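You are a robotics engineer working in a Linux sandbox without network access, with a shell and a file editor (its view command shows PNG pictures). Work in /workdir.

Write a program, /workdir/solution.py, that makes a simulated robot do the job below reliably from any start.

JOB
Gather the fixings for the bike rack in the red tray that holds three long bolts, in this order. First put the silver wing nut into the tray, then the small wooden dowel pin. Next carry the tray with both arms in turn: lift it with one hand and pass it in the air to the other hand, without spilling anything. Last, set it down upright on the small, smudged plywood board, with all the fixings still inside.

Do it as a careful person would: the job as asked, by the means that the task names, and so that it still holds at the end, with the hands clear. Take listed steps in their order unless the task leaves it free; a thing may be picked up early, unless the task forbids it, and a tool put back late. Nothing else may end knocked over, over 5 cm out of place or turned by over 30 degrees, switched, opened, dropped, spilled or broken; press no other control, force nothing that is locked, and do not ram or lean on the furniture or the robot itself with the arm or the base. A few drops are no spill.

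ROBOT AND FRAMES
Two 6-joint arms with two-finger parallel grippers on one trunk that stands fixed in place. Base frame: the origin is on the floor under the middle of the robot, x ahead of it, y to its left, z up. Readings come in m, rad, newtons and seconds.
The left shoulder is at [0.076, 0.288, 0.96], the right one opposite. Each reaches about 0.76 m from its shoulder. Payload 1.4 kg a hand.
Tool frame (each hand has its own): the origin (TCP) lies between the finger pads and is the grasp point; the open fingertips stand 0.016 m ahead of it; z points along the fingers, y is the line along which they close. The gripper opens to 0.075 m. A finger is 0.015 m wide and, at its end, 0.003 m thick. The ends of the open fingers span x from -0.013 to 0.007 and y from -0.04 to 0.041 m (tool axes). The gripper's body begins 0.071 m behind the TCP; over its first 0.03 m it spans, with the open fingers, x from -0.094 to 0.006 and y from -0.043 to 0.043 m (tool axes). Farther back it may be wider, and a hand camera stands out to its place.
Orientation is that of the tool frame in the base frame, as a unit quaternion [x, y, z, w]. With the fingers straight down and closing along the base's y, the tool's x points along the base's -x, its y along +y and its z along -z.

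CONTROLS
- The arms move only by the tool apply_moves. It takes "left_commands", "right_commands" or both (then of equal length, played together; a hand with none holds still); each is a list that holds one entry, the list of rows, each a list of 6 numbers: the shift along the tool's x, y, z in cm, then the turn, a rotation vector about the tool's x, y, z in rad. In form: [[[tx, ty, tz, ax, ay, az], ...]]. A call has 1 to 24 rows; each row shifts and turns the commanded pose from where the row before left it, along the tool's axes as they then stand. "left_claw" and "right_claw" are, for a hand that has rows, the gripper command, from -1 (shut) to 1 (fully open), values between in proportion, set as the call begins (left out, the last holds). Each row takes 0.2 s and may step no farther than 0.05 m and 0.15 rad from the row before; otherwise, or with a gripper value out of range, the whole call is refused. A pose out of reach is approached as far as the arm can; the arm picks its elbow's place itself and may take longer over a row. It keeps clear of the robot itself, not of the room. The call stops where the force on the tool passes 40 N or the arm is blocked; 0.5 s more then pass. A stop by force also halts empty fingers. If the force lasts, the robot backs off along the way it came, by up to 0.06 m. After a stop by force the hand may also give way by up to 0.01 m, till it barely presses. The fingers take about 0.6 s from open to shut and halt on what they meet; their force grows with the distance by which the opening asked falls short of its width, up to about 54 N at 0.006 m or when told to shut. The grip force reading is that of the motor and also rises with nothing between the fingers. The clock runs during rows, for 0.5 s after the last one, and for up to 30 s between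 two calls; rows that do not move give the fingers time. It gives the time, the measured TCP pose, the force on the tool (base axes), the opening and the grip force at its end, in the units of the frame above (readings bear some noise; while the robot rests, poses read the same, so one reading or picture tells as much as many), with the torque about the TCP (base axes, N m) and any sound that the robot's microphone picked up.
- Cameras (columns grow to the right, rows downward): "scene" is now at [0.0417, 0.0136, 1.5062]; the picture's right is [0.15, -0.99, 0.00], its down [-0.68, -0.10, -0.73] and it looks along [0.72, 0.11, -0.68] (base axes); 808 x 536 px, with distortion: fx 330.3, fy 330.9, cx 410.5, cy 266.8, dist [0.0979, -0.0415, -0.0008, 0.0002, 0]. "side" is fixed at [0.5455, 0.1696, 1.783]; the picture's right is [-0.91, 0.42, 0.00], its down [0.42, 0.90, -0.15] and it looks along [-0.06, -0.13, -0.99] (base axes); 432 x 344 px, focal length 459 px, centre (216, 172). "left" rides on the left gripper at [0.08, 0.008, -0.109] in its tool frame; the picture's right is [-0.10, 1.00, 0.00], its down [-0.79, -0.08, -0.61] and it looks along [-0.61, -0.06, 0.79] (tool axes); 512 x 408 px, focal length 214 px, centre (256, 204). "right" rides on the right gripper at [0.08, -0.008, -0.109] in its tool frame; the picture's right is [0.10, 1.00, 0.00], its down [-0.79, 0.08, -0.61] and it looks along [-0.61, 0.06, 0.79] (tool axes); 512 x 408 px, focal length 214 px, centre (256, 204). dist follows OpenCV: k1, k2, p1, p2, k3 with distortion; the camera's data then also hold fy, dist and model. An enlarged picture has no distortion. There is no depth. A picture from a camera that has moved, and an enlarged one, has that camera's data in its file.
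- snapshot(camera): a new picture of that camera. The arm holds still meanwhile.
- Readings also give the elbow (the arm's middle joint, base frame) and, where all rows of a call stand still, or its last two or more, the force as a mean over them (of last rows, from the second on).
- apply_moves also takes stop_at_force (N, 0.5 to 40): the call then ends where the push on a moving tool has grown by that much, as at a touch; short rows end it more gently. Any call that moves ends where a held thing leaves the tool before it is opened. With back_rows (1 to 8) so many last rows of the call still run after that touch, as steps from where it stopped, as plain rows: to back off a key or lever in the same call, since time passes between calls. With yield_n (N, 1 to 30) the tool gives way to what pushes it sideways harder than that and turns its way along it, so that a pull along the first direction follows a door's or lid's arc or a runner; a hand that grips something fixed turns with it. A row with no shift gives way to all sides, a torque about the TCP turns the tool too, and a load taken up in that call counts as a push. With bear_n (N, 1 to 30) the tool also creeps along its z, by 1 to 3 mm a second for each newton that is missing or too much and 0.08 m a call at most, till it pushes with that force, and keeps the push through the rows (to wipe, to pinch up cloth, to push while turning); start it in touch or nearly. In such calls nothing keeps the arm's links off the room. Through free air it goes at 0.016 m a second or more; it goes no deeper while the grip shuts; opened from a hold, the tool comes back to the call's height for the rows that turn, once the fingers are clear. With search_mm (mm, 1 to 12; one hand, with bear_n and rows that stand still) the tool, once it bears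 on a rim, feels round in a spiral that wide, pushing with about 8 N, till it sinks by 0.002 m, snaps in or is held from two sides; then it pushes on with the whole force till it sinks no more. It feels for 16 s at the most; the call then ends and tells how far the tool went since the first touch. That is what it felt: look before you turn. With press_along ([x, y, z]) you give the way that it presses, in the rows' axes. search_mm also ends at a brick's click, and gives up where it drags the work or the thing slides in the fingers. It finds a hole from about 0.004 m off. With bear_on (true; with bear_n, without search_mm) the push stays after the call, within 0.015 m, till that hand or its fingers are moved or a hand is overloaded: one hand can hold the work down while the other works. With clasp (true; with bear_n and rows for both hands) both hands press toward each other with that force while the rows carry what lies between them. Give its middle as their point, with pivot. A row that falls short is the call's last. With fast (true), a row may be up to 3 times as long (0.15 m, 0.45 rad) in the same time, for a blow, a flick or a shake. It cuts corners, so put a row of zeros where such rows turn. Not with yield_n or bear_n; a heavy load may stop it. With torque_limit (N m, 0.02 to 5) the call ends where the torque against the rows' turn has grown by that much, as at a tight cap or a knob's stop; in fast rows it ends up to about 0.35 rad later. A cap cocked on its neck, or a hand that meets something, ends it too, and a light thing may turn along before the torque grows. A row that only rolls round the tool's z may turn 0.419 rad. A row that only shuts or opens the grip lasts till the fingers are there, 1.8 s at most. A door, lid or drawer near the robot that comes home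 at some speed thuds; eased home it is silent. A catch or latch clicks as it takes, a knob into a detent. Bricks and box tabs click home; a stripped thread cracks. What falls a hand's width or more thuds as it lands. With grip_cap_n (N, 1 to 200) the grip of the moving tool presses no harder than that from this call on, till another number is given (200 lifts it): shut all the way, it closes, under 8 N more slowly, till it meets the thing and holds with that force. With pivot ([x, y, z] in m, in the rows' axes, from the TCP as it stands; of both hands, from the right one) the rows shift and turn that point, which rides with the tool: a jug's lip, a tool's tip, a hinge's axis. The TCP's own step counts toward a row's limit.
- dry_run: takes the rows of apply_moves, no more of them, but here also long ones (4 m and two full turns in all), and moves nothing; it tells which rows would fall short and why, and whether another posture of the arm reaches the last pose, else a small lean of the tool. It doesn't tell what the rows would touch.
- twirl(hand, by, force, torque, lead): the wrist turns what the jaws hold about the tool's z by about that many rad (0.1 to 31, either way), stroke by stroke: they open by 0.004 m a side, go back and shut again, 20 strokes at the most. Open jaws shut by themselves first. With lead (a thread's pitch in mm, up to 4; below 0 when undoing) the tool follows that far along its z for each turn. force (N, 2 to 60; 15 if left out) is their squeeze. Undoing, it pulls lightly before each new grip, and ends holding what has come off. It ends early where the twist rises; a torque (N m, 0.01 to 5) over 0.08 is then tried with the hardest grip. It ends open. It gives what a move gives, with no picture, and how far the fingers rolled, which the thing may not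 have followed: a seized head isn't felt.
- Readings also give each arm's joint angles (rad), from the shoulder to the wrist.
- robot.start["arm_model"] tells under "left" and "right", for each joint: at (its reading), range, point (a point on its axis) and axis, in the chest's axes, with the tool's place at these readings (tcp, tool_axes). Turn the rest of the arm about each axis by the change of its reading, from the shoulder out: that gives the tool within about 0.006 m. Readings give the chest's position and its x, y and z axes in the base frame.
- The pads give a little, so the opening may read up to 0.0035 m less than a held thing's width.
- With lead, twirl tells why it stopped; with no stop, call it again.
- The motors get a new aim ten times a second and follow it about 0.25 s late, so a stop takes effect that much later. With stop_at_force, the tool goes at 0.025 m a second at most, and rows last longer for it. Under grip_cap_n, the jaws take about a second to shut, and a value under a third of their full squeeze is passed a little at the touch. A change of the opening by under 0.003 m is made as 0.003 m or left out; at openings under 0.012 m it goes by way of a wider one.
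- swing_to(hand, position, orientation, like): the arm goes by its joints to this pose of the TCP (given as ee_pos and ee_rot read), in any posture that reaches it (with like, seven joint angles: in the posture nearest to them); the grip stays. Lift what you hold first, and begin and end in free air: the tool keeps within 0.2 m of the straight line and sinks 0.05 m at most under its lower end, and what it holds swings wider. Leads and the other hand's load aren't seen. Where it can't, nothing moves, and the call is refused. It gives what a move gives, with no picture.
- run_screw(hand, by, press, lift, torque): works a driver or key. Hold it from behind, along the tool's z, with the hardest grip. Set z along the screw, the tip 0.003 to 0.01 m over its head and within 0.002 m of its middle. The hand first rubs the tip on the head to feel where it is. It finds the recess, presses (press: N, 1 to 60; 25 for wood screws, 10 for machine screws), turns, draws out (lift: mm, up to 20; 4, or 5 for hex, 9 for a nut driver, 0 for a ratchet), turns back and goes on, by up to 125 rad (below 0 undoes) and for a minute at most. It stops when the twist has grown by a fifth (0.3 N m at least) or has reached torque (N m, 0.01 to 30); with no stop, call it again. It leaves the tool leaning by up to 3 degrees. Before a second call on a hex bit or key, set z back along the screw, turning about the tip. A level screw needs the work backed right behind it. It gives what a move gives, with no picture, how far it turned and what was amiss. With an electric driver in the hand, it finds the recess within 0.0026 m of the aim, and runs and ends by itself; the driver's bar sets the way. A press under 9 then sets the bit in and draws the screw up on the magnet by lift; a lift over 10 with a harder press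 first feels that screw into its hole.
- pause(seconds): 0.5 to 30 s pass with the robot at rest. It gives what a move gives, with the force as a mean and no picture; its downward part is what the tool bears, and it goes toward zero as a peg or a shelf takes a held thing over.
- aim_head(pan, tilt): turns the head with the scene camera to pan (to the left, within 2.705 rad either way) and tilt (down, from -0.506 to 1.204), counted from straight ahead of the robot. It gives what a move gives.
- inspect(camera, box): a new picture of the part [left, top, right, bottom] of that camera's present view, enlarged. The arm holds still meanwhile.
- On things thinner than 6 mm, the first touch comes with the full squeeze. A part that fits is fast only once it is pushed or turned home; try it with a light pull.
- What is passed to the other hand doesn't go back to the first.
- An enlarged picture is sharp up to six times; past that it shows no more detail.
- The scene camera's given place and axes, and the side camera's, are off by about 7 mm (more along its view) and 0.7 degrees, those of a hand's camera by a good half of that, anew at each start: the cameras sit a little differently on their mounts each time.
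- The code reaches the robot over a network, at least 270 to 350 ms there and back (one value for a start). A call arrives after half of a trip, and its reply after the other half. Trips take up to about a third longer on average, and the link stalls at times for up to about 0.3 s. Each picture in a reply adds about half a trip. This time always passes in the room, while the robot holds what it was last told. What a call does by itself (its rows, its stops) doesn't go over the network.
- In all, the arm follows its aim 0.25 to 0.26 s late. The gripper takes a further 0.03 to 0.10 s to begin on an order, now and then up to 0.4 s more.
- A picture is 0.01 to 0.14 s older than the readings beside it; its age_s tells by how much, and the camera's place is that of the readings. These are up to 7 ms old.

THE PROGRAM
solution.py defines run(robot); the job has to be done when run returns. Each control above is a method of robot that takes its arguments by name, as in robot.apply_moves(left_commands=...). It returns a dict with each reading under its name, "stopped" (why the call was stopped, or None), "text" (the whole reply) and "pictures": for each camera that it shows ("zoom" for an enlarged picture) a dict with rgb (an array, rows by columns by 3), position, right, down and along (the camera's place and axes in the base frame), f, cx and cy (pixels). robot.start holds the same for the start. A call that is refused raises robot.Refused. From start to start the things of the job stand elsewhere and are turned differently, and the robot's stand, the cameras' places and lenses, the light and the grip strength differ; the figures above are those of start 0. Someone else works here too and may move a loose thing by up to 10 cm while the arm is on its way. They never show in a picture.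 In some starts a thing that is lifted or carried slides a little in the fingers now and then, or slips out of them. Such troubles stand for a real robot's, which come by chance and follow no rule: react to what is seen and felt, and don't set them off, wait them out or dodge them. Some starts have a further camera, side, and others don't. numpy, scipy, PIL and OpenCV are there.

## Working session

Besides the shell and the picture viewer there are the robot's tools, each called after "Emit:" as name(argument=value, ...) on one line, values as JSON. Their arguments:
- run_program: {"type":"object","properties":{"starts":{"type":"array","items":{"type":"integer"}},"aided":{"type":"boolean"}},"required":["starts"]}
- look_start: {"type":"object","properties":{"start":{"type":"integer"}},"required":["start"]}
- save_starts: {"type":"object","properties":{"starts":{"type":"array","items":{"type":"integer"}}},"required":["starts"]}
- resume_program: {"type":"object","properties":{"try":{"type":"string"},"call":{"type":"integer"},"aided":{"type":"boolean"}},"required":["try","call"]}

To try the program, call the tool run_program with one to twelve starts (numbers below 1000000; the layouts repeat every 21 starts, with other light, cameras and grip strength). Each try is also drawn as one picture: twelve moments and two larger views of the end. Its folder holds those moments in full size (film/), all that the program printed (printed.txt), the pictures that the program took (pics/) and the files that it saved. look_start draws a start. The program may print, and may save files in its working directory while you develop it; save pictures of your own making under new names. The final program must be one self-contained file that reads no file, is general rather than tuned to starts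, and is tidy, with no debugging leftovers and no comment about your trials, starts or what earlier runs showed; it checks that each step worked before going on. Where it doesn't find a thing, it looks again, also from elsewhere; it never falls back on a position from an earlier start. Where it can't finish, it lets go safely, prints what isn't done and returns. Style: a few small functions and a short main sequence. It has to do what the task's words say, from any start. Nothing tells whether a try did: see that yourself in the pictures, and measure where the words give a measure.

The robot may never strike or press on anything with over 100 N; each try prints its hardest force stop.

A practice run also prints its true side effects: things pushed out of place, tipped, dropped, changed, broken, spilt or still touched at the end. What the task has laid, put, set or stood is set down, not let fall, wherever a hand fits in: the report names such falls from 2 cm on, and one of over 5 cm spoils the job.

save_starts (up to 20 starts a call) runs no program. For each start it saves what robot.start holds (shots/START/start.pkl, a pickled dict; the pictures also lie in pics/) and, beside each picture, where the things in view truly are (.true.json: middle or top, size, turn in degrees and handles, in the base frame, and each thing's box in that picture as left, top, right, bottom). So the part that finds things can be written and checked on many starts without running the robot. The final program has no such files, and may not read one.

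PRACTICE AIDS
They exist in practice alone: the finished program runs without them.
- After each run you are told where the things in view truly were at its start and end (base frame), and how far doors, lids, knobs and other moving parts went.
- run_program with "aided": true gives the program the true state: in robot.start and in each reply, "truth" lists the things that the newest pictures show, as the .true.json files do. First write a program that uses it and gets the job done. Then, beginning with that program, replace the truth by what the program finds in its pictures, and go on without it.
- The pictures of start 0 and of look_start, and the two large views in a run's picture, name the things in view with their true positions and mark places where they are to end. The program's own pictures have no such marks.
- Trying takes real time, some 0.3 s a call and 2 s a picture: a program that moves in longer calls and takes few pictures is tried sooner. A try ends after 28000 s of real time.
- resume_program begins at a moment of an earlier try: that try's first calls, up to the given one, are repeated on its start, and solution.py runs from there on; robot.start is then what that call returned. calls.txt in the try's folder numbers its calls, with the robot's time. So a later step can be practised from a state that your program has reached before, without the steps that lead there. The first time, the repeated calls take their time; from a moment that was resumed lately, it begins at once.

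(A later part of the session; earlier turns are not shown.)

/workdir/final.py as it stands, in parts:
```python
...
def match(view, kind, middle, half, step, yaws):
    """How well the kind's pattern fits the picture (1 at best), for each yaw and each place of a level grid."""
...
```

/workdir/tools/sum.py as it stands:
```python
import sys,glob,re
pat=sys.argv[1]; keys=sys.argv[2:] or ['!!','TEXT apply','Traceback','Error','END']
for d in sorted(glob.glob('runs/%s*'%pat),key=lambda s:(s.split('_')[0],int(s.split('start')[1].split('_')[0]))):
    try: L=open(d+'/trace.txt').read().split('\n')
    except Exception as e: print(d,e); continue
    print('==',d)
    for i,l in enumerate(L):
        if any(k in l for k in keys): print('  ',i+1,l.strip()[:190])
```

Emit:
run_program(starts=[21,23,24,25,26,27,28,29,30,31], aided=true)

```text
start 21: the program ran to its end; ended at 340 s after 231 calls; force stops 0; side effects: none; picture: runs/013_start21/film.png
truly, at the start (base frame, m): wing nut middle [0.604, 0.082, 0.772], turned 129.0 degrees; bolt tray middle [0.587, 0.252, 0.782], turned -117.0 degrees; dowel pin middle [0.549, 0.029, 0.767], turned 102.0 degrees; rough plywood blank middle [0.628, -0.113, 0.771], turned -136.0 degrees; long bolt middle [0.561, 0.262, 0.773], turned -117.0 degrees; long bolt middle [0.588, 0.254, 0.773], turned 63.0 degrees; long bolt middle [0.611, 0.237, 0.773], turned -117.0 degrees
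truly, at the end (base frame, m): wing nut middle [0.634, -0.093, 0.791], turned 162.0 degrees; bolt tray middle [0.639, -0.116, 0.8], turned -137.0 degrees; dowel pin middle [0.625, -0.137, 0.789], turned -146.0 degrees; rough plywood blank middle [0.628, -0.113, 0.771], turned -136.0 degrees
truly, parts that move: bench cupboard door turns from 0 (shut) to 105 (open) degrees: 0 at the start, 0 to 0 on the way, 0 at the end
Setback: the fingers didn't get round the tray's wall
Done.

start 23: the program ran to its end; ended at 450 s after 313 calls; force stops 0; side effects: none; picture: runs/013_start23/film.png
truly, at the start (base frame, m): wing nut middle [0.567, 0.032, 0.772], turned 12.0 degrees; bolt tray middle [0.674, 0.163, 0.782], turned -97.0 degrees; dowel pin middle [0.55, 0.241, 0.767], turned 32.0 degrees; rough plywood blank middle [0.543, -0.076, 0.771], turned -3.0 degrees; long bolt middle [0.646, 0.164, 0.773], turned -97.0 degrees; long bolt middle [0.674, 0.165, 0.773], turned 83.0 degrees; long bolt middle [0.702, 0.157, 0.773], turned -97.0 degrees
truly, at the end (base frame, m): wing nut middle [0.666, 0.186, 0.776], turned 0.0 degrees; bolt tray middle [0.679, 0.164, 0.782], turned -95.0 degrees; dowel pin middle [0.699, 0.175, 0.78], turned -3.0 degrees; rough plywood blank middle [0.543, -0.076, 0.771], turned -3.0 degrees
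truly, parts that move: top bench drawer slides from 0 (shut) to 400 (open) mm: 0 at the start, 0 to 0 on the way, 0 at the end; bench cupboard door turns from 0 (shut) to 105 (open) degrees: 0 at the start, 0 to 0 on the way, 0 at the end
Setback: the wing nut is no longer where it was
Setback: the left arm is held up
Setback: the left arm is held up
Setback: the left arm is held up
Setback: the left arm is held up
Setback: the left arm is held up
Not done: tray passed over and set on the board

start 24: the program ran to its end; ended at 301 s after 212 calls; force stops 0; side effects: none; picture: runs/013_start24/film.png
truly, at the start (base frame, m): wing nut middle [0.545, -0.044, 0.772], turned -48.0 degrees; bolt tray middle [0.629, 0.117, 0.782], turned -95.0 degrees; dowel pin middle [0.459, -0.017, 0.767], turned -15.0 degrees; rough plywood blank middle [0.509, -0.27, 0.771], turned -71.0 degrees; long bolt middle [0.601, 0.117, 0.773], turned -95.0 degrees; long bolt middle [0.629, 0.119, 0.773], turned 85.0 degrees
truly, at the end (base frame, m): wing nut middle [0.593, -0.081, 0.772], turned -49.0 degrees; bolt tray middle [0.629, 0.117, 0.782], turned -95.0 degrees; dowel pin middle [0.459, -0.017, 0.767], turned -15.0 degrees; rough plywood blank middle [0.509, -0.27, 0.771], turned -71.0 degrees
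truly, parts that move: bench cupboard door turns from 0 (shut) to 105 (open) degrees: 0 at the start, 0 to 0 on the way, 0 at the end; top bench drawer slides from 0 (shut) to 400 (open) mm: 0 at the start, 0 to 0 on the way, 0 at the end
Setback: the wing nut is no longer where it was
Setback: the left hand missed the wing nut
Setback: the left hand missed the wing nut
Setback: the left hand missed the wing nut
Setback: the left hand missed the wing nut
Not done: wing nut in the tray; dowel pin in the tray; tray passed over and set on the board

start 25: the program ran to its end; ended at 392 s after 279 calls; force stops 0; side effects: none; picture: runs/013_start25/film.png
truly, at the start (base frame, m): wing nut middle [0.537, -0.03, 0.772], turned 125.0 degrees; bolt tray middle [0.583, 0.14, 0.782], turned 101.0 degrees; dowel pin middle [0.486, 0.16, 0.767], turned 62.0 degrees; rough plywood blank middle [0.496, -0.163, 0.771], turned -8.0 degrees; long bolt middle [0.555, 0.137, 0.773], turned 101.0 degrees; long bolt middle [0.584, 0.137, 0.773], turned -79.0 degrees; long bolt middle [0.61, 0.148, 0.773], turned 101.0 degrees
truly, at the end (base frame, m): wing nut middle [0.478, -0.142, 0.793], turned 159.0 degrees; bolt tray middle [0.49, -0.163, 0.8], turned 161.0 degrees; dowel pin middle [0.453, -0.155, 0.797], turned -137.0 degrees; rough plywood blank middle [0.496, -0.163, 0.771], turned -8.0 degrees; long bolt middle [0.476, -0.19, 0.791], turned 159.0 degrees; long bolt middle [0.488, -0.175, 0.791], turned -21.0 degrees
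truly, parts that move: bench cupboard door turns from 0 (shut) to 105 (open) degrees: 0 at the start, 0 to 0 on the way, 0 at the end; top bench drawer slides from 0 (shut) to 400 (open) mm: 0 at the start, 0 to 0 on the way, 0 at the end
Setback: the left hand missed the wing nut
Setback: the fingers didn't get round the tray's wall
Done.

start 26: the program ran to its end; ended at 319 s after 223 calls; force stops 0; side effects: none; picture: runs/013_start26/film.png
truly, at the start (base frame, m): wing nut middle [0.456, 0.103, 0.772], turned 95.0 degrees; bolt tray middle [0.597, 0.149, 0.782], turned -172.0 degrees; dowel pin middle [0.461, 0.305, 0.767], turned 133.0 degrees; rough plywood blank middle [0.583, -0.113, 0.771], turned -50.0 degrees; long bolt middle [0.591, 0.176, 0.773], turned -172.0 degrees; long bolt middle [0.599, 0.149, 0.773], turned 8.0 degrees; long bolt middle [0.599, 0.121, 0.773], turned -172.0 degrees
truly, at the end (base frame, m): wing nut middle [0.567, -0.095, 0.793], turned 85.0 degrees; bolt tray middle [0.578, -0.114, 0.8], turned 120.0 degrees; dowel pin middle [0.544, -0.119, 0.789], turned 124.0 degrees; rough plywood blank middle [0.583, -0.113, 0.771], turned -50.0 degrees
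truly, parts that move: bench cupboard door turns from 0 (shut) to 105 (open) degrees: 0 at the start, 0 to 0 on the way, 0 at the end; top bench drawer slides from 0 (shut) to 400 (open) mm: 0 at the start, 0 to 0 on the way, 0 at the end
Setback: the tray isn't on the middle of the board
Done.

start 27: the program ran to its end; ended at 360 s after 247 calls; force stops 0; side effects: none; picture: runs/013_start27/film.png
truly, at the start (base frame, m): wing nut middle [0.533, 0.016, 0.772], turned 109.0 degrees; bolt tray middle [0.581, 0.208, 0.782], turned 50.0 degrees; dowel pin middle [0.457, 0.164, 0.767], turned -132.0 degrees; rough plywood blank middle [0.568, -0.145, 0.771], turned 160.0 degrees; long bolt middle [0.561, 0.228, 0.773], turned 50.0 degrees; long bolt middle [0.579, 0.206, 0.773], turned -130.0 degrees; long bolt middle [0.604, 0.192, 0.773], turned 50.0 degrees
truly, at the end (base frame, m): wing nut middle [0.565, -0.182, 0.793], turned -80.0 degrees; bolt tray middle [0.565, -0.147, 0.8], turned 136.0 degrees; dowel pin middle [0.588, -0.144, 0.789], turned 136.0 degrees; rough plywood blank middle [0.568, -0.145, 0.771], turned 160.0 degrees
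truly, parts that move: bench cupboard door turns from 0 (shut) to 105 (open) degrees: 0 at the start, 0 to 0 on the way, 0 at the end
Setback: the fingers didn't get round the tray's wall
Setback: the fingers didn't get round the tray's wall
Done.

start 28: the program ran to its end; ended at 263 s after 171 calls; force stops 0; side effects: none; picture: runs/013_start28/film.png
truly, at the start (base frame, m): wing nut middle [0.397, 0.062, 0.772], turned -68.0 degrees; bolt tray middle [0.548, 0.168, 0.782], turned -26.0 degrees; dowel pin middle [0.401, 0.177, 0.767], turned -32.0 degrees; rough plywood blank middle [0.494, -0.114, 0.771], turned 148.0 degrees; long bolt middle [0.538, 0.142, 0.773], turned -26.0 degrees; long bolt middle [0.546, 0.169, 0.773], turned 154.0 degrees; long bolt middle [0.563, 0.192, 0.773], turned -26.0 degrees
truly, at the end (base frame, m): wing nut middle [0.506, -0.098, 0.789], turned -172.0 degrees; bolt tray middle [0.5, -0.114, 0.8], turned -32.0 degrees; dowel pin middle [0.452, -0.076, 0.789], turned 31.0 degrees; rough plywood blank middle [0.494, -0.114, 0.771], turned 148.0 degrees
truly, parts that move: bench cupboard door turns from 0 (shut) to 105 (open) degrees: 0 at the start, 0 to 0 on the way, 0 at the end; top bench drawer slides from 0 (shut) to 400 (open) mm: 0 at the start, 0 to 0 on the way, 0 at the end
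Done.

start 29: the program ran to its end; ended at 249 s after 163 calls; force stops 0; side effects: none; picture: runs/013_start29/film.png
truly, at the start (base frame, m): wing nut middle [0.464, 0.092, 0.772], turned 157.0 degrees; bolt tray middle [0.483, 0.217, 0.782], turned 177.0 degrees; dowel pin middle [0.553, 0.048, 0.767], turned 121.0 degrees; rough plywood blank middle [0.557, -0.278, 0.771], turned 47.0 degrees; long bolt middle [0.479, 0.189, 0.773], turned 177.0 degrees; long bolt middle [0.485, 0.217, 0.773], turned -3.0 degrees; long bolt middle [0.482, 0.245, 0.773], turned 177.0 degrees; pencil middle [0.68, 0.1, 0.766], turned -78.0 degrees
truly, at the end (base frame, m): wing nut middle [0.585, -0.269, 0.794], turned -44.0 degrees; bolt tray middle [0.555, -0.275, 0.8], turned 46.0 degrees; dowel pin middle [0.571, -0.24, 0.799], turned 124.0 degrees; rough plywood blank middle [0.557, -0.278, 0.771], turned 47.0 degrees; long bolt middle [0.537, -0.253, 0.791], turned 46.0 degrees; long bolt middle [0.58, -0.294, 0.791], turned 45.0 degrees; long bolt middle [0.548, -0.272, 0.791], turned -131.0 degrees
truly, parts that move: bench cupboard door turns from 0 (shut) to 105 (open) degrees: 0 at the start, 0 to 0 on the way, 0 at the end; top bench drawer slides from 0 (shut) to 400 (open) mm: 0 at the start, 0 to 0 on the way, 0 at the end
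Done.

start 30: the program ran to its end; ended at 229 s after 159 calls; force stops 0; side effects: none; picture: runs/013_start30/film.png
truly, at the start (base frame, m): wing nut middle [0.549, 0.133, 0.772], turned 110.0 degrees; bolt tray middle [0.66, 0.236, 0.782], turned 176.0 degrees; dowel pin middle [0.49, 0.228, 0.767], turned -67.0 degrees; rough plywood blank middle [0.63, -0.046, 0.771], turned -110.0 degrees; long bolt middle [0.662, 0.236, 0.773], turned -4.0 degrees; long bolt middle [0.656, 0.208, 0.773], turned 176.0 degrees; long bolt middle [0.66, 0.264, 0.773], turned 176.0 degrees
truly, at the end (base frame, m): wing nut middle [0.659, -0.034, 0.793], turned 74.0 degrees; bolt tray middle [0.641, -0.045, 0.8], turned 70.0 degrees; dowel pin middle [0.626, -0.027, 0.789], turned -111.0 degrees; rough plywood blank middle [0.63, -0.046, 0.771], turned -110.0 degrees
truly, parts that move: bench cupboard door turns from 0 (shut) to 105 (open) degrees: 0 at the start, 0 to 0 on the way, 0 at the end; top bench drawer slides from 0 (shut) to 400 (open) mm: 0 at the start, 0 to 0 on the way, 0 at the end
Done.

start 31: the program ran to its end; ended at 247 s after 180 calls; force stops 0; side effects: none; picture: runs/013_start31/film.png
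truly, at the start (base frame, m): wing nut middle [0.46, -0.036, 0.772], turned -16.0 degrees; bolt tray middle [0.562, 0.147, 0.782], turned 0.0 degrees; dowel pin middle [0.439, 0.25, 0.767], turned 74.0 degrees; rough plywood blank middle [0.574, -0.201, 0.771], turned -51.0 degrees; long bolt middle [0.565, 0.175, 0.773], turned 0.0 degrees; long bolt middle [0.56, 0.147, 0.773], turned 180.0 degrees; long bolt middle [0.564, 0.119, 0.773], turned 0.0 degrees; pencil middle [0.68, 0.15, 0.766], turned -78.0 degrees
truly, at the end (base frame, m): wing nut middle [0.582, -0.183, 0.793], turned -109.0 degrees; bolt tray middle [0.576, -0.201, 0.8], turned -52.0 degrees; dowel pin middle [0.557, -0.19, 0.796], turned 21.0 degrees; rough plywood blank middle [0.574, -0.201, 0.771], turned -51.0 degrees
truly, parts that move: bench cupboard door turns from 0 (shut) to 105 (open) degrees: 0 at the start, 0 to 0 on the way, 0 at the end
Done.
```

```bash
cd /workdir; python3 tools/sum.py 013_ | cut -c1-220
```

```text
== runs/013_start21
   249 !! SETBACK the fingers didn't get round the tray's wall
   463 END calls 231 cpu 25
== runs/013_start23
   49 !! SETBACK the wing nut is no longer where it was
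   248 !! SETBACK the left arm is held up
   347 !! SETBACK the left arm is held up
   441 !! SETBACK the left arm is held up
   536 !! SETBACK the left arm is held up
   629 !! SETBACK the left arm is held up
   692 END calls 313 cpu 34
== runs/013_start24
   59 !! SETBACK the wing nut is no longer where it was
   114 !! SETBACK the left hand missed the wing nut
   174 !! SETBACK the left hand missed the wing nut
   230 !! SETBACK the left hand missed the wing nut
   283 !! SETBACK the left hand missed the wing nut
   289 END calls 212 cpu 43
== runs/013_start25
   71 !! SETBACK the left hand missed the wing nut
   299 !! SETBACK the fingers didn't get round the tray's wall
   553 END calls 279 cpu 32
== runs/013_start26
   256 TEXT apply_moves None left hand out of reach, approached as far as the arm can: row 1 (row 1: the arm can't take that pose from this posture; short by 0.0 m and 0.052 rad)
   360 TEXT apply_moves None right hand out of reach, approached as far as the arm can: row 1 (row 1: the arm can't take that pose from this posture; short by 0.0 m and 0.07 rad)
   369 !! SETBACK the tray isn't on the middle of the board
   472 END calls 223 cpu 27
== runs/013_start27
   262 !! SETBACK the fingers didn't get round the tray's wall
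   329 !! SETBACK the fingers didn't get round the tray's wall
   499 END calls 247 cpu 27
== runs/013_start28
   340 END calls 171 cpu 23
== runs/013_start29
   328 END calls 163 cpu 24
== runs/013_start30
   316 END calls 159 cpu 22
== runs/013_start31
   355 END calls 180 cpu 22
```

```bash
cd /workdir; sed -n 60,114p runs/013_start24/trace.txt | cut -c1-160; echo; sed -n 28,71p runs/013_start25/trace.txt | cut -c1-160
```

```text
  39 GRIP left 0.0322 -> 0.0322 0.0
  40 t58 l [0.531, -0.038, 0.873] y-46 l30 r5 err [-0.4, 0.5, -0.6] [-0.1, 0.3, -0.2] room 0.19 op 0.0322 F [-6.6, 5.5, -2.2]
  42 t66 l [0.3, 0.52, 1.0] y34 l17 r0 err [-2.7, 0.8, -1.7] [-0.8, -0.7, 0.2] room 0.36 op 0.0322 F [2.5, 1.8, 0.4]
  43 GRIP right 0.075 -> 0.075 0.1
  SEARCH  red tray 0.86 [630.1, 122.9, 762.0] yaw 80
  FIT #6 share 0.94 at [629.9, 121.4, 761.9] yaw 84.7 tilt [-0.2, -0.7] moved [-0.2, -1.5, -0.1] [0.7, -0.2, 5.1]
  GONE_IN wing nut False 0
  SEARCH  plywood board 0.96 [502.8, -262.8, 762.0] yaw 108
  SEARCH  wing nut 0.83 [585.8, -74.2, 762.0] yaw 129
  SEARCH  wing nut 0.54 [738.2, 249.1, 762.0] yaw 144
  SEARCH  dowel pin 0.97 [458.0, -11.7, 762.0] yaw 164
  SEARCH  dowel pin 0.65 [439.1, -1.1, 762.0] yaw 136
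  PLAN plan_pick left 3.1 [0.58, -0.069, 0.778] y-51 l43 r5
  PLAN plan_release left 7.9 [0.614, 0.145, 0.783] y-5 l26 r-9
  PLAN plan_pick right 2.3 [0.581, -0.073, 0.779] y-41 l26 r9
  PLAN plan_release right inf [0.621, 0.141, 0.783] y-95 l-0 r-18
  PLAN plan_release left 7.9 [0.614, 0.145, 0.783] y-5 l26 r-9
  50 t81 l [0.615, 0.159, 0.873] y-5 l26 r-9 err [0.9, 2.0, 8.4] [0.2, -0.9, 0.1] room 0.09 op 0.0322 F [-15.0, 3.4, -1.8]
  51 t82 l [0.615, 0.159, 0.873] y-5 l26 r-9 err [-0.9, -0.5, -2.4] [-0.2, 0.2, -0.0] room 0.09 op 0.0322 F [-14.0, 3.0, -1.7]
  FIT #7 share 0.91 at [629.6, 121.8, 758.6] yaw 84.7 tilt [-0.2, 0.2] moved [-0.2, 0.3, -3.4] [-0.2, -0.2, -0.0]
  ALIGN left [-1.9, 3.9, -2.7] [3.3, 0.6, -0.2]
  PLAN plan_release left 7.1 [0.614, 0.145, 0.783] y-5 l26 r-9
  53 t84 l [0.615, 0.159, 0.873] y-5 l26 r-9 err [0.5, -1.1, -3.2] [-0.0, 0.3, 0.0] room 0.11 op 0.0322 F [4.1, 0.1, 0.4]
  54 GRIP left 0.032 -> 0.0322 0.1
  PLAN plan_pick left 2.7 [0.58, -0.069, 0.778] y-51 l43 r5
  55 t88 l [0.575, -0.074, 0.868] y-51 l43 r5 err [0.9, 0.3, 1.7] [0.0, 0.4, 0.6] room 0.20 op 0.0322 F [-2.4, 3.5, 0.2]
  SEARCH #8 wing nut 1.00 [587.2, -77.0, 762.0] yaw 125
  PLAN plan_pick left 2.7 [0.582, -0.071, 0.778] y-55 l43 r5
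  57 t90 l [0.576, -0.075, 0.868] y-55 l43 r5 err [-1.2, -2.2, 2.9] [-0.4, -0.5, -0.2] room 0.17 op 0.0322 F [9.0, -5.4, 0.7]
  58 t91 l [0.58, -0.073, 0.818] y-55 l43 r5 err [-0.6, -2.7, 6.1] [-0.1, -0.4, -0.4] room 0.22 op 0.0322 F [1.7, -1.1, 1.8]
  59 t92 l [0.58, -0.073, 0.818] y-55 l43 r5 err [-0.3, 0.6, -1.4] [0.2, 0.1, -0.2] room 0.22 op 0.0322 F [-8.5, 4.8, 2.8]
  SEARCH #9 wing nut 0.90 [584.5, -66.6, 762.0] yaw 127
  61 t94 l [0.578, -0.062, 0.796] y-55 l43 r5 err [-2.7, 2.8, -9.6] [0.7, 0.6, 0.3] room 0.30 op 0.0322 F [9.3, -4.9, -2.8]
  62 t95 l [0.579, -0.061, 0.781] y-55 l43 r5 err [2.6, -2.4, 8.4] [-0.7, -0.8, -0.2] room 0.30 op 0.0322 F [6.2, -4.1, -0.8]
  63 t96 l [0.582, -0.064, 0.799] y-55 l44 r5 err [-3.3, 2.5, -12.9] [0.7, 1.0, -0.1] room 0.29 op 0.0322 F [-7.4, 3.2, -0.8]
  LOWER left ends at 11.8
  64 t98 l [0.577, -0.063, 0.818] y-55 l43 r5 err [0.9, 1.7, -6.2] [-0.1, 0.2, 0.0] room 0.27 op 0.0322 F [-0.5, 0.2, -1.9]
  65 t98 l [0.577, -0.063, 0.818] y-55 l43 r5 err [-0.6, 1.0, -2.7] [0.1, 0.5, -0.1] room 0.27 op 0.0322 F [-1.3, 1.3, -2.0]
  SEARCH #10 wing nut 0.89 [575.0, -55.3, 762.0] yaw 126
  67 t100 l [0.569, -0.05, 0.796] y-55 l43 r5 err [0.2, -3.0, 5.0] [-0.0, -0.1, 0.2] room 0.40 op 0.0322 F [10.3, -6.2, -2.0]
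  68 t101 l [0.569, -0.05, 0.796] y-55 l43 r5 err [-0.8, -0.2, 0.0] [0.0, 0.0, 0.2] room 0.40 op 0.0322 F [7.1, -5.1, -1.4]
  69 t102 l [0.569, -0.05, 0.791] y-55 l43 r5 err [-0.1, 0.9, 4.5] [0.0, -0.1, -0.0] room 0.40 op 0.0322 F [-1.7, -0.1, -0.3]
  70 t103 l [0.569, -0.05, 0.79] y-55 l43 r5 err [1.7, -0.6, 6.5] [-0.4, -0.6, -0.0] room 0.40 op 0.0322 F [0.9, -0.1, 1.0]
  71 t104 l [0.571, -0.051, 0.809] y-55 l44 r5 err [-2.5, 1.9, -12.8] [0.5, 0.7, 0.0] room 0.39 op 0.0322 F [2.3, -1.3, -3.3]
  LOWER left ends at 19.0
  72 t105 l [0.568, -0.051, 0.818] y-55 l43 r5 err [0.7, 0.6, -1.6] [0.0, -0.0, -0.2] room 0.36 op 0.0322 F [1.9, -1.5, -2.6]
  SEARCH #11 wing nut 0.88 [560.4, -33.8, 762.0] yaw 128
  74 t107 l [0.554, -0.029, 0.796] y-55 l43 r5 err [-0.3, -2.6, 3.4] [0.1, -0.2, 0.1] room 0.57 op 0.0322 F [8.0, -6.0, -1.8]
  75 t108 l [0.554, -0.029, 0.794] y-55 l43 r5 err [1.1, 0.5, 2.5] [-0.1, -0.3, 0.2] room 0.57 op 0.0322 F [8.8, -6.0, -1.7]
  76 t109 l [0.555, -0.029, 0.792] y-55 l43 r5 err [1.2, 0.1, 4.6] [-0.2, -0.4, -0.1] room 0.57 op 0.0322 F [0.6, -1.2, 0.4]
  77 t110 l [0.555, -0.029, 0.791] y-55 l43 r5 err [1.3, -0.8, 4.9] [-0.3, -0.5, -0.1] room 0.57 op 0.0322 F [-1.8, 1.2, 1.0]
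  78 t111 l [0.556, -0.03, 0.809] y-55 l44 r5 err [-3.4, 1.5, -14.1] [0.5, 0.9, -0.1] room 0.55 op 0.0322 F [-4.6, 3.4, -0.8]
  LOWER left ends at 18.4
  79 GRIP left 0.0 -> 0.0 42.2
!! SETBACK the left hand missed the wing nut

  15 t29 l [0.568, 0.152, 0.873] y-79 l9 r14 err [4.2, 3.4, 7.0] [-0.2, -1.0, 0.2] room 0.24 op 0.0749 F [0.7, 0.7, 0.1]
  16 t30 l [0.568, 0.152, 0.873] y-79 l9 r14 err [2.0, -0.8, 2.5] [0.0, -0.6, -0.2] room 0.24 op 0.0749 F [5.1, -1.3, 1.7]
  FIT #2 share 0.89 at [590.8, 125.0, 771.4] yaw 100.4 tilt [-2.8, 3.6] moved [8.0, -8.8, 9.4] [-3.5, -2.8, -0.7]
  ALIGN left [-3.1, 2.1, -7.1] [3.5, 2.8, 0.7]
  PLAN plan_release left 2.5 [0.59, 0.155, 0.783] y-79 l4 r14
  18 t32 l [0.568, 0.151, 0.873] y-79 l4 r14 err [-3.2, -0.3, -9.3] [0.4, 1.3, -0.2] room 0.25 op 0.0749 F [-6.7, 3.8, -0.8]
  19 t33 l [0.568, 0.151, 0.873] y-79 l4 r14 err [-2.0, -0.2, -7.6] [0.3, 0.9, -0.0] room 0.25 op 0.0749 F [0.8, -0.5, -1.6]
  20 t34 l [0.568, 0.151, 0.873] y-79 l4 r14 err [-0.3, -0.4, -1.4] [0.0, 0.1, 0.0] room 0.25 op 0.0749 F [1.4, 0.2, -2.1]
  21 GRIP left 0.032 -> 0.0325 0.0
  PLAN plan_pick left 1.2 [0.529, -0.032, 0.778] y-43 l30 r0
  22 t38 l [0.529, -0.032, 0.868] y-43 l30 r0 err [1.1, 3.4, 1.4] [0.6, -0.3, -0.0] room 0.29 op 0.0325 F [-1.3, 0.2, -0.7]
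  SEARCH #3 wing nut 1.00 [534.4, -43.6, 762.0] yaw 128
  PLAN plan_pick left 1.1 [0.531, -0.04, 0.778] y-52 l30 r0
  24 t40 l [0.531, -0.04, 0.868] y-52 l30 r0 err [1.3, -3.1, 15.1] [-1.3, -1.5, 0.6] room 0.22 op 0.0325 F [-3.0, 2.4, 1.1]
  25 t41 l [0.531, -0.04, 0.868] y-52 l30 r0 err [-2.0, 0.2, -4.9] [0.3, 0.6, 0.1] room 0.22 op 0.0325 F [3.3, -2.0, -0.3]
  26 t42 l [0.531, -0.04, 0.818] y-52 l30 r0 err [1.4, -1.6, 4.2] [0.0, -0.0, -0.2] room 0.32 op 0.0325 F [-0.6, 0.3, 2.4]
  SEARCH #4 wing nut 0.99 [532.9, -39.8, 762.0] yaw 129
  28 t44 l [0.53, -0.036, 0.796] y-52 l30 r0 err [-1.3, -0.7, -2.2] [0.3, -0.0, -0.3] room 0.37 op 0.0325 F [6.8, -5.7, 0.1]
  29 t45 l [0.53, -0.036, 0.789] y-52 l30 r0 err [0.5, -0.3, 3.3] [0.1, -0.2, -0.1] room 0.38 op 0.0325 F [1.5, -1.9, 2.0]
  30 t46 l [0.53, -0.036, 0.787] y-52 l30 r0 err [0.1, -0.1, 0.0] [-0.1, -0.1, -0.2] room 0.38 op 0.0325 F [0.0, -0.2, 2.2]
  31 t47 l [0.53, -0.036, 0.782] y-52 l30 r0 err [0.4, 0.3, 1.1] [-0.1, -0.1, -0.2] room 0.39 op 0.0325 F [0.5, -0.5, 2.8]
  32 t48 l [0.53, -0.036, 0.778] y-52 l30 r0 err [0.1, 0.2, 4.5] [-0.1, 0.1, 0.1] room 0.39 op 0.0325 F [-5.2, 3.8, 4.6]
  33 t49 l [0.53, -0.036, 0.778] y-52 l30 r0 err [-0.1, -0.4, 4.6] [-0.1, 0.1, 0.1] room 0.39 op 0.0325 F [-1.5, 1.6, 6.4]
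  34 t50 l [0.53, -0.036, 0.795] y-52 l30 r-0 err [-0.1, -0.1, -12.0] [0.0, 0.0, -0.0] room 0.37 op 0.0325 F [-2.9, 2.0, 0.7]
  LOWER left ends at 4.3
  35 t51 l [0.53, -0.036, 0.818] y-52 l30 r0 err [-8.4, 6.0, -25.0] [1.3, 2.2, 0.1] room 0.34 op 0.0325 F [-0.2, -1.1, -2.9]
  36 t52 l [0.53, -0.036, 0.818] y-52 l30 r0 err [2.6, -2.8, 5.5] [-0.4, -0.6, -0.0] room 0.34 op 0.0325 F [-6.9, 4.7, -1.6]
  37 t53 l [0.53, -0.036, 0.818] y-52 l30 r0 err [2.6, -1.7, 4.6] [-0.3, -0.3, -0.0] room 0.34 op 0.0325 F [5.6, -3.9, -0.5]
  SEARCH #5 wing nut 1.00 [531.7, -36.4, 762.0] yaw 126
  39 t55 l [0.529, -0.032, 0.796] y-52 l30 r0 err [-4.5, 2.4, -1.9] [0.3, 0.5, 0.2] room 0.39 op 0.0325 F [6.7, -3.4, -1.7]
  40 t56 l [0.529, -0.032, 0.789] y-52 l30 r0 err [2.1, -1.8, 12.9] [-0.4, -0.7, 0.1] room 0.40 op 0.0325 F [-0.9, -0.2, 0.7]
  41 t57 l [0.531, -0.034, 0.816] y-52 l31 r0 err [0.0, -0.4, -7.9] [0.1, 0.2, 0.0] room 0.37 op 0.0325 F [-4.1, 2.9, -2.2]
  LOWER left ends at 24.0
  42 t58 l [0.529, -0.032, 0.818] y-52 l30 r0 err [-0.4, 2.0, -9.4] [0.5, 0.4, -0.3] room 0.31 op 0.0325 F [-1.0, -0.7, -3.1]
  43 t60 l [0.529, -0.032, 0.818] y-52 l30 r0 err [1.3, -0.3, 4.1] [0.1, -0.4, -0.2] room 0.31 op 0.0325 F [4.6, -3.7, -1.0]
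  SEARCH #6 wing nut 0.91 [520.0, -18.1, 762.0] yaw 126
  45 t61 l [0.517, -0.014, 0.796] y-52 l30 r0 err [-0.4, -0.9, -0.7] [0.1, 0.3, 0.2] room 0.51 op 0.0325 F [1.2, -0.5, -0.7]
  46 t62 l [0.517, -0.014, 0.79] y-52 l30 r0 err [1.7, -1.0, 5.6] [-0.3, -0.1, 0.2] room 0.52 op 0.0325 F [2.8, -2.7, 0.8]
  47 t64 l [0.517, -0.014, 0.791] y-52 l30 r0 err [0.4, -0.2, 1.3] [-0.1, -0.2, -0.1] room 0.52 op 0.0325 F [6.3, -3.9, -0.1]
  48 t64 l [0.517, -0.014, 0.787] y-52 l30 r0 err [0.1, -0.1, 1.6] [-0.2, -0.3, -0.2] room 0.52 op 0.0325 F [-0.6, -0.7, 0.6]
  49 t66 l [0.517, -0.014, 0.798] y-52 l30 r0 err [-2.3, 1.5, -8.5] [0.3, 0.7, 0.0] room 0.52 op 0.0325 F [-3.6, 1.1, -1.6]
  LOWER left ends at 10.8
  50 GRIP left 0.0 -> 0.0 34.0
!! SETBACK the left hand missed the wing nut
```

```bash
cd /workdir; python3 - <<'EOF'
import glob,re,numpy as np,ast
for d in sorted(glob.glob('runs/01[23]_*')):
    out={'l':[], 'r':[]}
    for l in open(d+'/trace.txt'):
        m=re.match(r'\s+(\d+) t\d+ ([lr]) (\[.*?\]) y.*err (\[.*?\]) .* op (\S+) F (\[.*\])',l)
        if m:
            p=np.array(eval(m[3]))+np.array(eval(m[4]))/1000; F=eval(m[6]); op=float(m[5])
            if p[2]>0.81 and op>0.006: out[m[2]].append((F[2],p[2],p[0]))
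    for k,v in out.items():
        v=np.array(v); 
        low=v[v[:,1]<0.93]
        print(d,k,len(v),'all',np.percentile(v[:,0],[0,90,100]).round(1),'low',np.percentile(low[:,0],[0,50,90,100]).round(1) if len(low) else '')
EOF
sed -n 222,249p runs/013_start21/trace.txt | grep -v TRUTH | cut -c1-160; echo; sed -n 205,249p runs/013_start23/trace.txt | cut -c1-160
```

```text
runs/012_start22 l 48 all [-3.4  1.9  3.1] low [-3.4 -0.2  1.7  2.8]
runs/012_start22 r 15 all [-3.4  1.9  2.5] low [-3.4  0.9  2.   2.5]
runs/013_start21 l 65 all [-3.2  1.8  2.4] low [-3.2  0.1  1.8  2.4]
runs/013_start21 r 28 all [-3.6  1.9  2.5] low [-3.6  0.8  1.9  2.5]
runs/013_start23 l 107 all [-3.7  1.7  2.4] low [-3.7  0.1  1.7  2.4]
runs/013_start23 r 1 all [1.4 1.4 1.4] low 
runs/013_start24 l 66 all [-4.1  2.   3. ] low [-4.1 -1.2  1.8  2.8]
runs/013_start24 r 1 all [1.5 1.5 1.5] low 
runs/013_start25 l 69 all [-4.2  1.8  2.6] low [-4.2 -0.3  1.8  2.6]
runs/013_start25 r 28 all [-3.3  2.   2.6] low [-3.   1.4  1.9  2.5]
runs/013_start26 l 49 all [-2.7  1.8  2.9] low [-2.7 -0.2  1.9  2.9]
runs/013_start26 r 30 all [-2.2  1.9  2.3] low [-2.2  1.   2.   2.3]
runs/013_start27 l 59 all [-3.4  1.9  2.5] low [-3.4  0.1  1.9  2.5]
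runs/013_start27 r 30 all [-3.3  2.2  3.1] low [-3.3  1.   2.2  3.1]
runs/013_start28 l 43 all [-3.5  1.8  2.3] low [-3.5 -0.4  1.5  2.3]
runs/013_start28 r 15 all [-3.7  2.4  3.3] low [-3.7  2.   2.4  3.3]
runs/013_start29 l 40 all [-3.4  2.3  3.9] low [-3.4 -0.2  2.3  3.9]
runs/013_start29 r 13 all [-2.5  2.2  2.5] low [-2.5  2.   2.3  2.5]
runs/013_start30 l 44 all [-3.   2.4  3.6] low [-2.4 -0.1  2.   3. ]
runs/013_start30 r 15 all [-3.2  2.2  2.8] low [-3.2  1.4  2.2  2.8]
runs/013_start31 l 46 all [-3.3  1.8  2.8] low [-3.3 -0.4  1.3  2.8]
runs/013_start31 r 17 all [-2.3  2.8  3.2] low [-2.3  1.8  2.6  3.2]
  126 t188 l [0.56, 0.081, 0.857] y0 l43 r-9 err [-3.1, 4.4, 2.2] [1.4, 1.4, -0.7] room 0.77 op 0.0023 F [5.4, -1.1, -2.7]
  FIT #16 share 0.83 at [551.2, -1.1, 832.4] yaw 88.6 tilt [-0.5, 1.6] moved [-3.8, -6.4, 10.2] [-3.1, -1.9, -0.6]
  128 GRIP right 0.032 -> 0.0319 0.0
   TEXT dry_run None every row is in reach
  130 t196 r [0.549, -0.092, 0.959] y-1 l35 r8 err [0.3, -5.1, 3.7] [-0.1, -0.1, -0.4] room 0.44 op 0.0319 F [-5.9, -3.8, -0.9]
  131 t198 r [0.549, -0.092, 0.959] y-1 l35 r8 err [-1.0, 1.0, 0.4] [-0.2, -0.0, 0.1] room 0.44 op 0.0319 F [-4.6, -2.8, -0.3]
  FIT #17 share 0.82 at [550.0, -1.4, 833.5] yaw 88.7 tilt [-0.8, 1.5] moved [-1.2, -0.3, 1.1] [0.1, -0.3, 0.1]
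  FIT #18 share 0.62 at [570.0, 12.3, 826.5] yaw 90.4 tilt [-0.5, 1.5] moved [20.0, 13.6, -7.0] [-0.1, 0.4, 1.7]
  ALIGN right [-23.8, -13.1, 6.7] [0.1, -0.4, -1.7]
  134 t200 r [0.549, -0.087, 0.924] y-1 l35 r8 err [0.2, -1.6, -0.9] [0.2, 0.3, -0.5] room 0.36 op 0.0319 F [-8.4, -3.7, -1.7]
  FIT #19 share 0.56 at [548.5, -0.1, 833.8] yaw 88.1 tilt [-2.1, 1.5] moved [-1.5, 1.2, 0.3] [-0.0, -1.3, -0.5]
  ALIGN right [-19.5, -14.4, 6.3] [0.1, 0.9, -1.2]
  136 t202 r [0.549, -0.084, 0.901] y-1 l35 r8 err [4.3, 2.8, 1.0] [-0.1, -0.3, 0.5] room 0.48 op 0.0319 F [-0.7, -1.5, 1.8]
  137 t203 r [0.549, -0.083, 0.897] y-1 l35 r8 err [-1.1, 1.2, -6.2] [-0.2, 0.6, 0.2] room 0.49 op 0.0319 F [5.1, 2.7, -0.3]
  138 t204 r [0.549, -0.081, 0.885] y-1 l35 r8 err [-0.5, 0.4, -0.8] [0.0, -0.0, -0.0] room 0.51 op 0.0319 F [9.5, 3.3, 1.8]
  139 t205 r [0.549, -0.081, 0.88] y-1 l35 r8 err [-0.1, 0.1, 3.7] [0.2, -0.3, -0.1] room 0.52 op 0.0319 F [-0.7, -0.3, 0.8]
  140 t206 r [0.549, -0.08, 0.878] y-1 l35 r8 err [-0.2, 0.1, 2.8] [0.3, -0.5, -0.1] room 0.53 op 0.0319 F [5.9, 1.6, 1.1]
  141 t208 r [0.549, -0.08, 0.876] y-1 l35 r8 err [-1.0, -0.7, 3.2] [0.1, -0.1, -0.1] room 0.53 op 0.0319 F [-2.9, -2.4, 1.2]
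  142 t209 r [0.548, -0.081, 0.89] y-1 l35 r8 err [0.4, -0.1, -5.1] [-0.1, 0.1, -0.0] room 0.51 op 0.0319 F [-7.1, -4.4, -1.6]
  LOWER right ends at 10.7
!! SETBACK the fingers didn't get round the tray's wall

  122 t182 l [0.698, 0.163, 0.856] y-17 l44 r5 err [-7.4, 4.9, -21.5] [0.5, 2.8, -0.0] room 0.09 op 0.0203 F [0.8, 0.0, -2.1]
  123 t184 l [0.698, 0.163, 0.856] y-17 l44 r5 err [2.4, 2.1, 5.9] [-0.0, -0.2, 0.3] room 0.09 op 0.0203 F [-6.4, 2.2, -1.3]
  124 t185 l [0.698, 0.163, 0.856] y-17 l44 r5 err [0.4, -0.4, 0.6] [0.0, -0.4, 0.0] room 0.09 op 0.0203 F [10.9, -1.6, -0.4]
  126 t192 l [0.3, 0.52, 1.0] y34 l17 r0 err [1.0, -0.8, 0.7] [-0.5, -0.7, 0.1] room 0.36 op 0.0203 F [2.1, 0.5, -0.4]
  SEARCH  red tray 1.00 [690.6, 156.8, 762.0] yaw 82
  FIT #16 share 0.98 at [687.8, 149.8, 762.0] yaw 82.7 tilt [-0.2, -0.1] moved [-2.8, -6.9, -0.0] [0.1, -0.2, 0.5]
  GONE_IN dowel pin True 615
  SEARCH  red tray 1.00 [690.6, 156.8, 762.0] yaw 82
  FIT #17 share 0.98 at [687.8, 149.8, 762.0] yaw 82.7 tilt [-0.2, -0.1] moved [-2.9, -7.0, 0.0] [0.1, -0.2, 0.5]
  SEARCH  plywood board 0.82 [552.2, -88.1, 762.0] yaw -3
  PLAN plan_lift left 1.2 [0.698, 0.228, 0.796] y-7 l46 r-10
  PLAN plan_lift right inf [0.739, 0.123, 0.796] y83 l29 r10
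  131 GRIP left 0.032 -> 0.0322 0.1
  PLAN plan_lift left 1.2 [0.698, 0.228, 0.796] y-7 l46 r-10
  132 t202 l [0.699, 0.241, 0.871] y-7 l46 r-10 err [-2.0, 4.6, 7.7] [0.7, -0.4, 0.1] room 0.17 op 0.0322 F [-8.5, 0.8, -0.1]
  133 t203 l [0.699, 0.241, 0.871] y-7 l46 r-10 err [0.8, 1.2, 1.3] [0.0, -0.1, 0.0] room 0.17 op 0.0322 F [-1.4, 0.7, 0.6]
  FIT #18 share 0.55 at [683.9, 151.2, 762.4] yaw 83.0 tilt [-1.8, -0.3] moved [-3.9, 1.4, 0.4] [0.3, -1.8, 0.3]
  ALIGN left [15.4, -14.3, 3.5] [2.0, -1.0, -0.3]
  PLAN plan_lift left 0.6 [0.698, 0.228, 0.796] y-7 l43 r-10
  135 t205 l [0.699, 0.238, 0.851] y-7 l43 r-10 err [-1.9, -2.5, -8.5] [-0.6, 0.4, -0.3] room 0.22 op 0.0322 F [-9.7, -0.3, -1.0]
  136 t206 l [0.699, 0.238, 0.851] y-7 l43 r-10 err [-0.4, -0.4, -3.6] [-0.1, 0.5, 0.2] room 0.22 op 0.0322 F [-11.2, 0.1, -1.4]
  FIT #19 share 0.78 at [691.2, 149.9, 761.7] yaw 82.9 tilt [1.3, 0.0] moved [3.4, 0.1, -0.3] [-0.0, 1.3, 0.2]
  ALIGN left [10.3, -14.4, 4.0] [2.0, -2.4, -0.5]
  138 t208 l [0.699, 0.234, 0.828] y-7 l43 r-10 err [1.8, -0.3, 12.7] [0.3, -1.3, -0.1] room 0.18 op 0.0322 F [-15.3, 0.3, -0.2]
  139 t209 l [0.699, 0.235, 0.836] y-7 l43 r-10 err [2.7, -2.2, 0.9] [0.1, -0.3, -0.1] room 0.17 op 0.0322 F [-3.0, 0.7, 2.1]
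  140 t211 l [0.699, 0.234, 0.832] y-7 l43 r-10 err [0.1, 0.2, -1.1] [0.2, 0.1, -0.0] room 0.17 op 0.0322 F [9.1, 0.1, 0.8]
  141 t212 l [0.698, 0.233, 0.825] y-7 l43 r-10 err [0.4, 1.0, 2.8] [0.0, -0.0, 0.1] room 0.18 op 0.0322 F [2.8, 1.0, 1.2]
  142 t213 l [0.698, 0.233, 0.823] y-7 l43 r-10 err [1.0, 0.5, 2.7] [-0.1, -0.2, -0.1] room 0.18 op 0.0322 F [2.0, 0.6, 0.7]
  143 t214 l [0.698, 0.232, 0.821] y-7 l43 r-10 err [-1.2, 0.5, -2.5] [-0.0, 0.1, -0.1] room 0.19 op 0.0322 F [3.9, -0.5, 2.2]
  144 t215 l [0.698, 0.231, 0.813] y-7 l43 r-10 err [-1.5, 0.7, -2.6] [-0.2, 0.6, -0.1] room 0.20 op 0.0322 F [-8.0, 1.1, 2.1]
  145 t216 l [0.698, 0.23, 0.806] y-7 l43 r-10 err [2.2, -1.1, 3.1] [-0.1, -0.2, 0.4] room 0.20 op 0.0322 F [6.1, -0.1, 1.2]
  146 t217 l [0.698, 0.23, 0.804] y-7 l43 r-10 err [-0.1, -1.1, -2.0] [0.2, -0.0, 0.0] room 0.21 op 0.0322 F [-3.3, 0.3, 0.1]
  147 t218 l [0.698, 0.228, 0.797] y-7 l43 r-10 err [1.3, 0.0, 3.4] [0.2, -0.6, -0.1] room 0.21 op 0.0322 F [1.0, 0.2, 0.3]
  148 t219 l [0.698, 0.228, 0.796] y-7 l43 r-10 err [-1.2, 0.3, -3.6] [0.1, 0.4, 0.1] room 0.21 op 0.0322 F [0.5, -0.4, 0.8]
  LOWER left ends at -3.6
      TRUTH wing nut [0.662, 0.19, 0.779] 1.0 3
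      TRUTH bolt tray [0.675, 0.164, 0.787] -97.0 3
      TRUTH dowel pin [0.694, 0.179, 0.784] -14.0 31
  149 GRIP left 0.0 -> 0.0023 51.1
      TRUTH wing nut [0.643, 0.192, 0.797] 1.0 7
      TRUTH bolt tray [0.656, 0.167, 0.804] -96.0 7
      TRUTH dowel pin [0.675, 0.181, 0.799] -14.0 31
  150 t223 l [0.698, 0.229, 0.852] y-7 l43 r-10 err [-17.3, 3.3, -40.1] [0.6, 5.4, 0.2] room 0.15 op 0.0023 F [1.2, -1.2, -4.2]
!! SETBACK the left arm is held up
      TRUTH wing nut [0.643, 0.192, 0.798] 1.0 7
```

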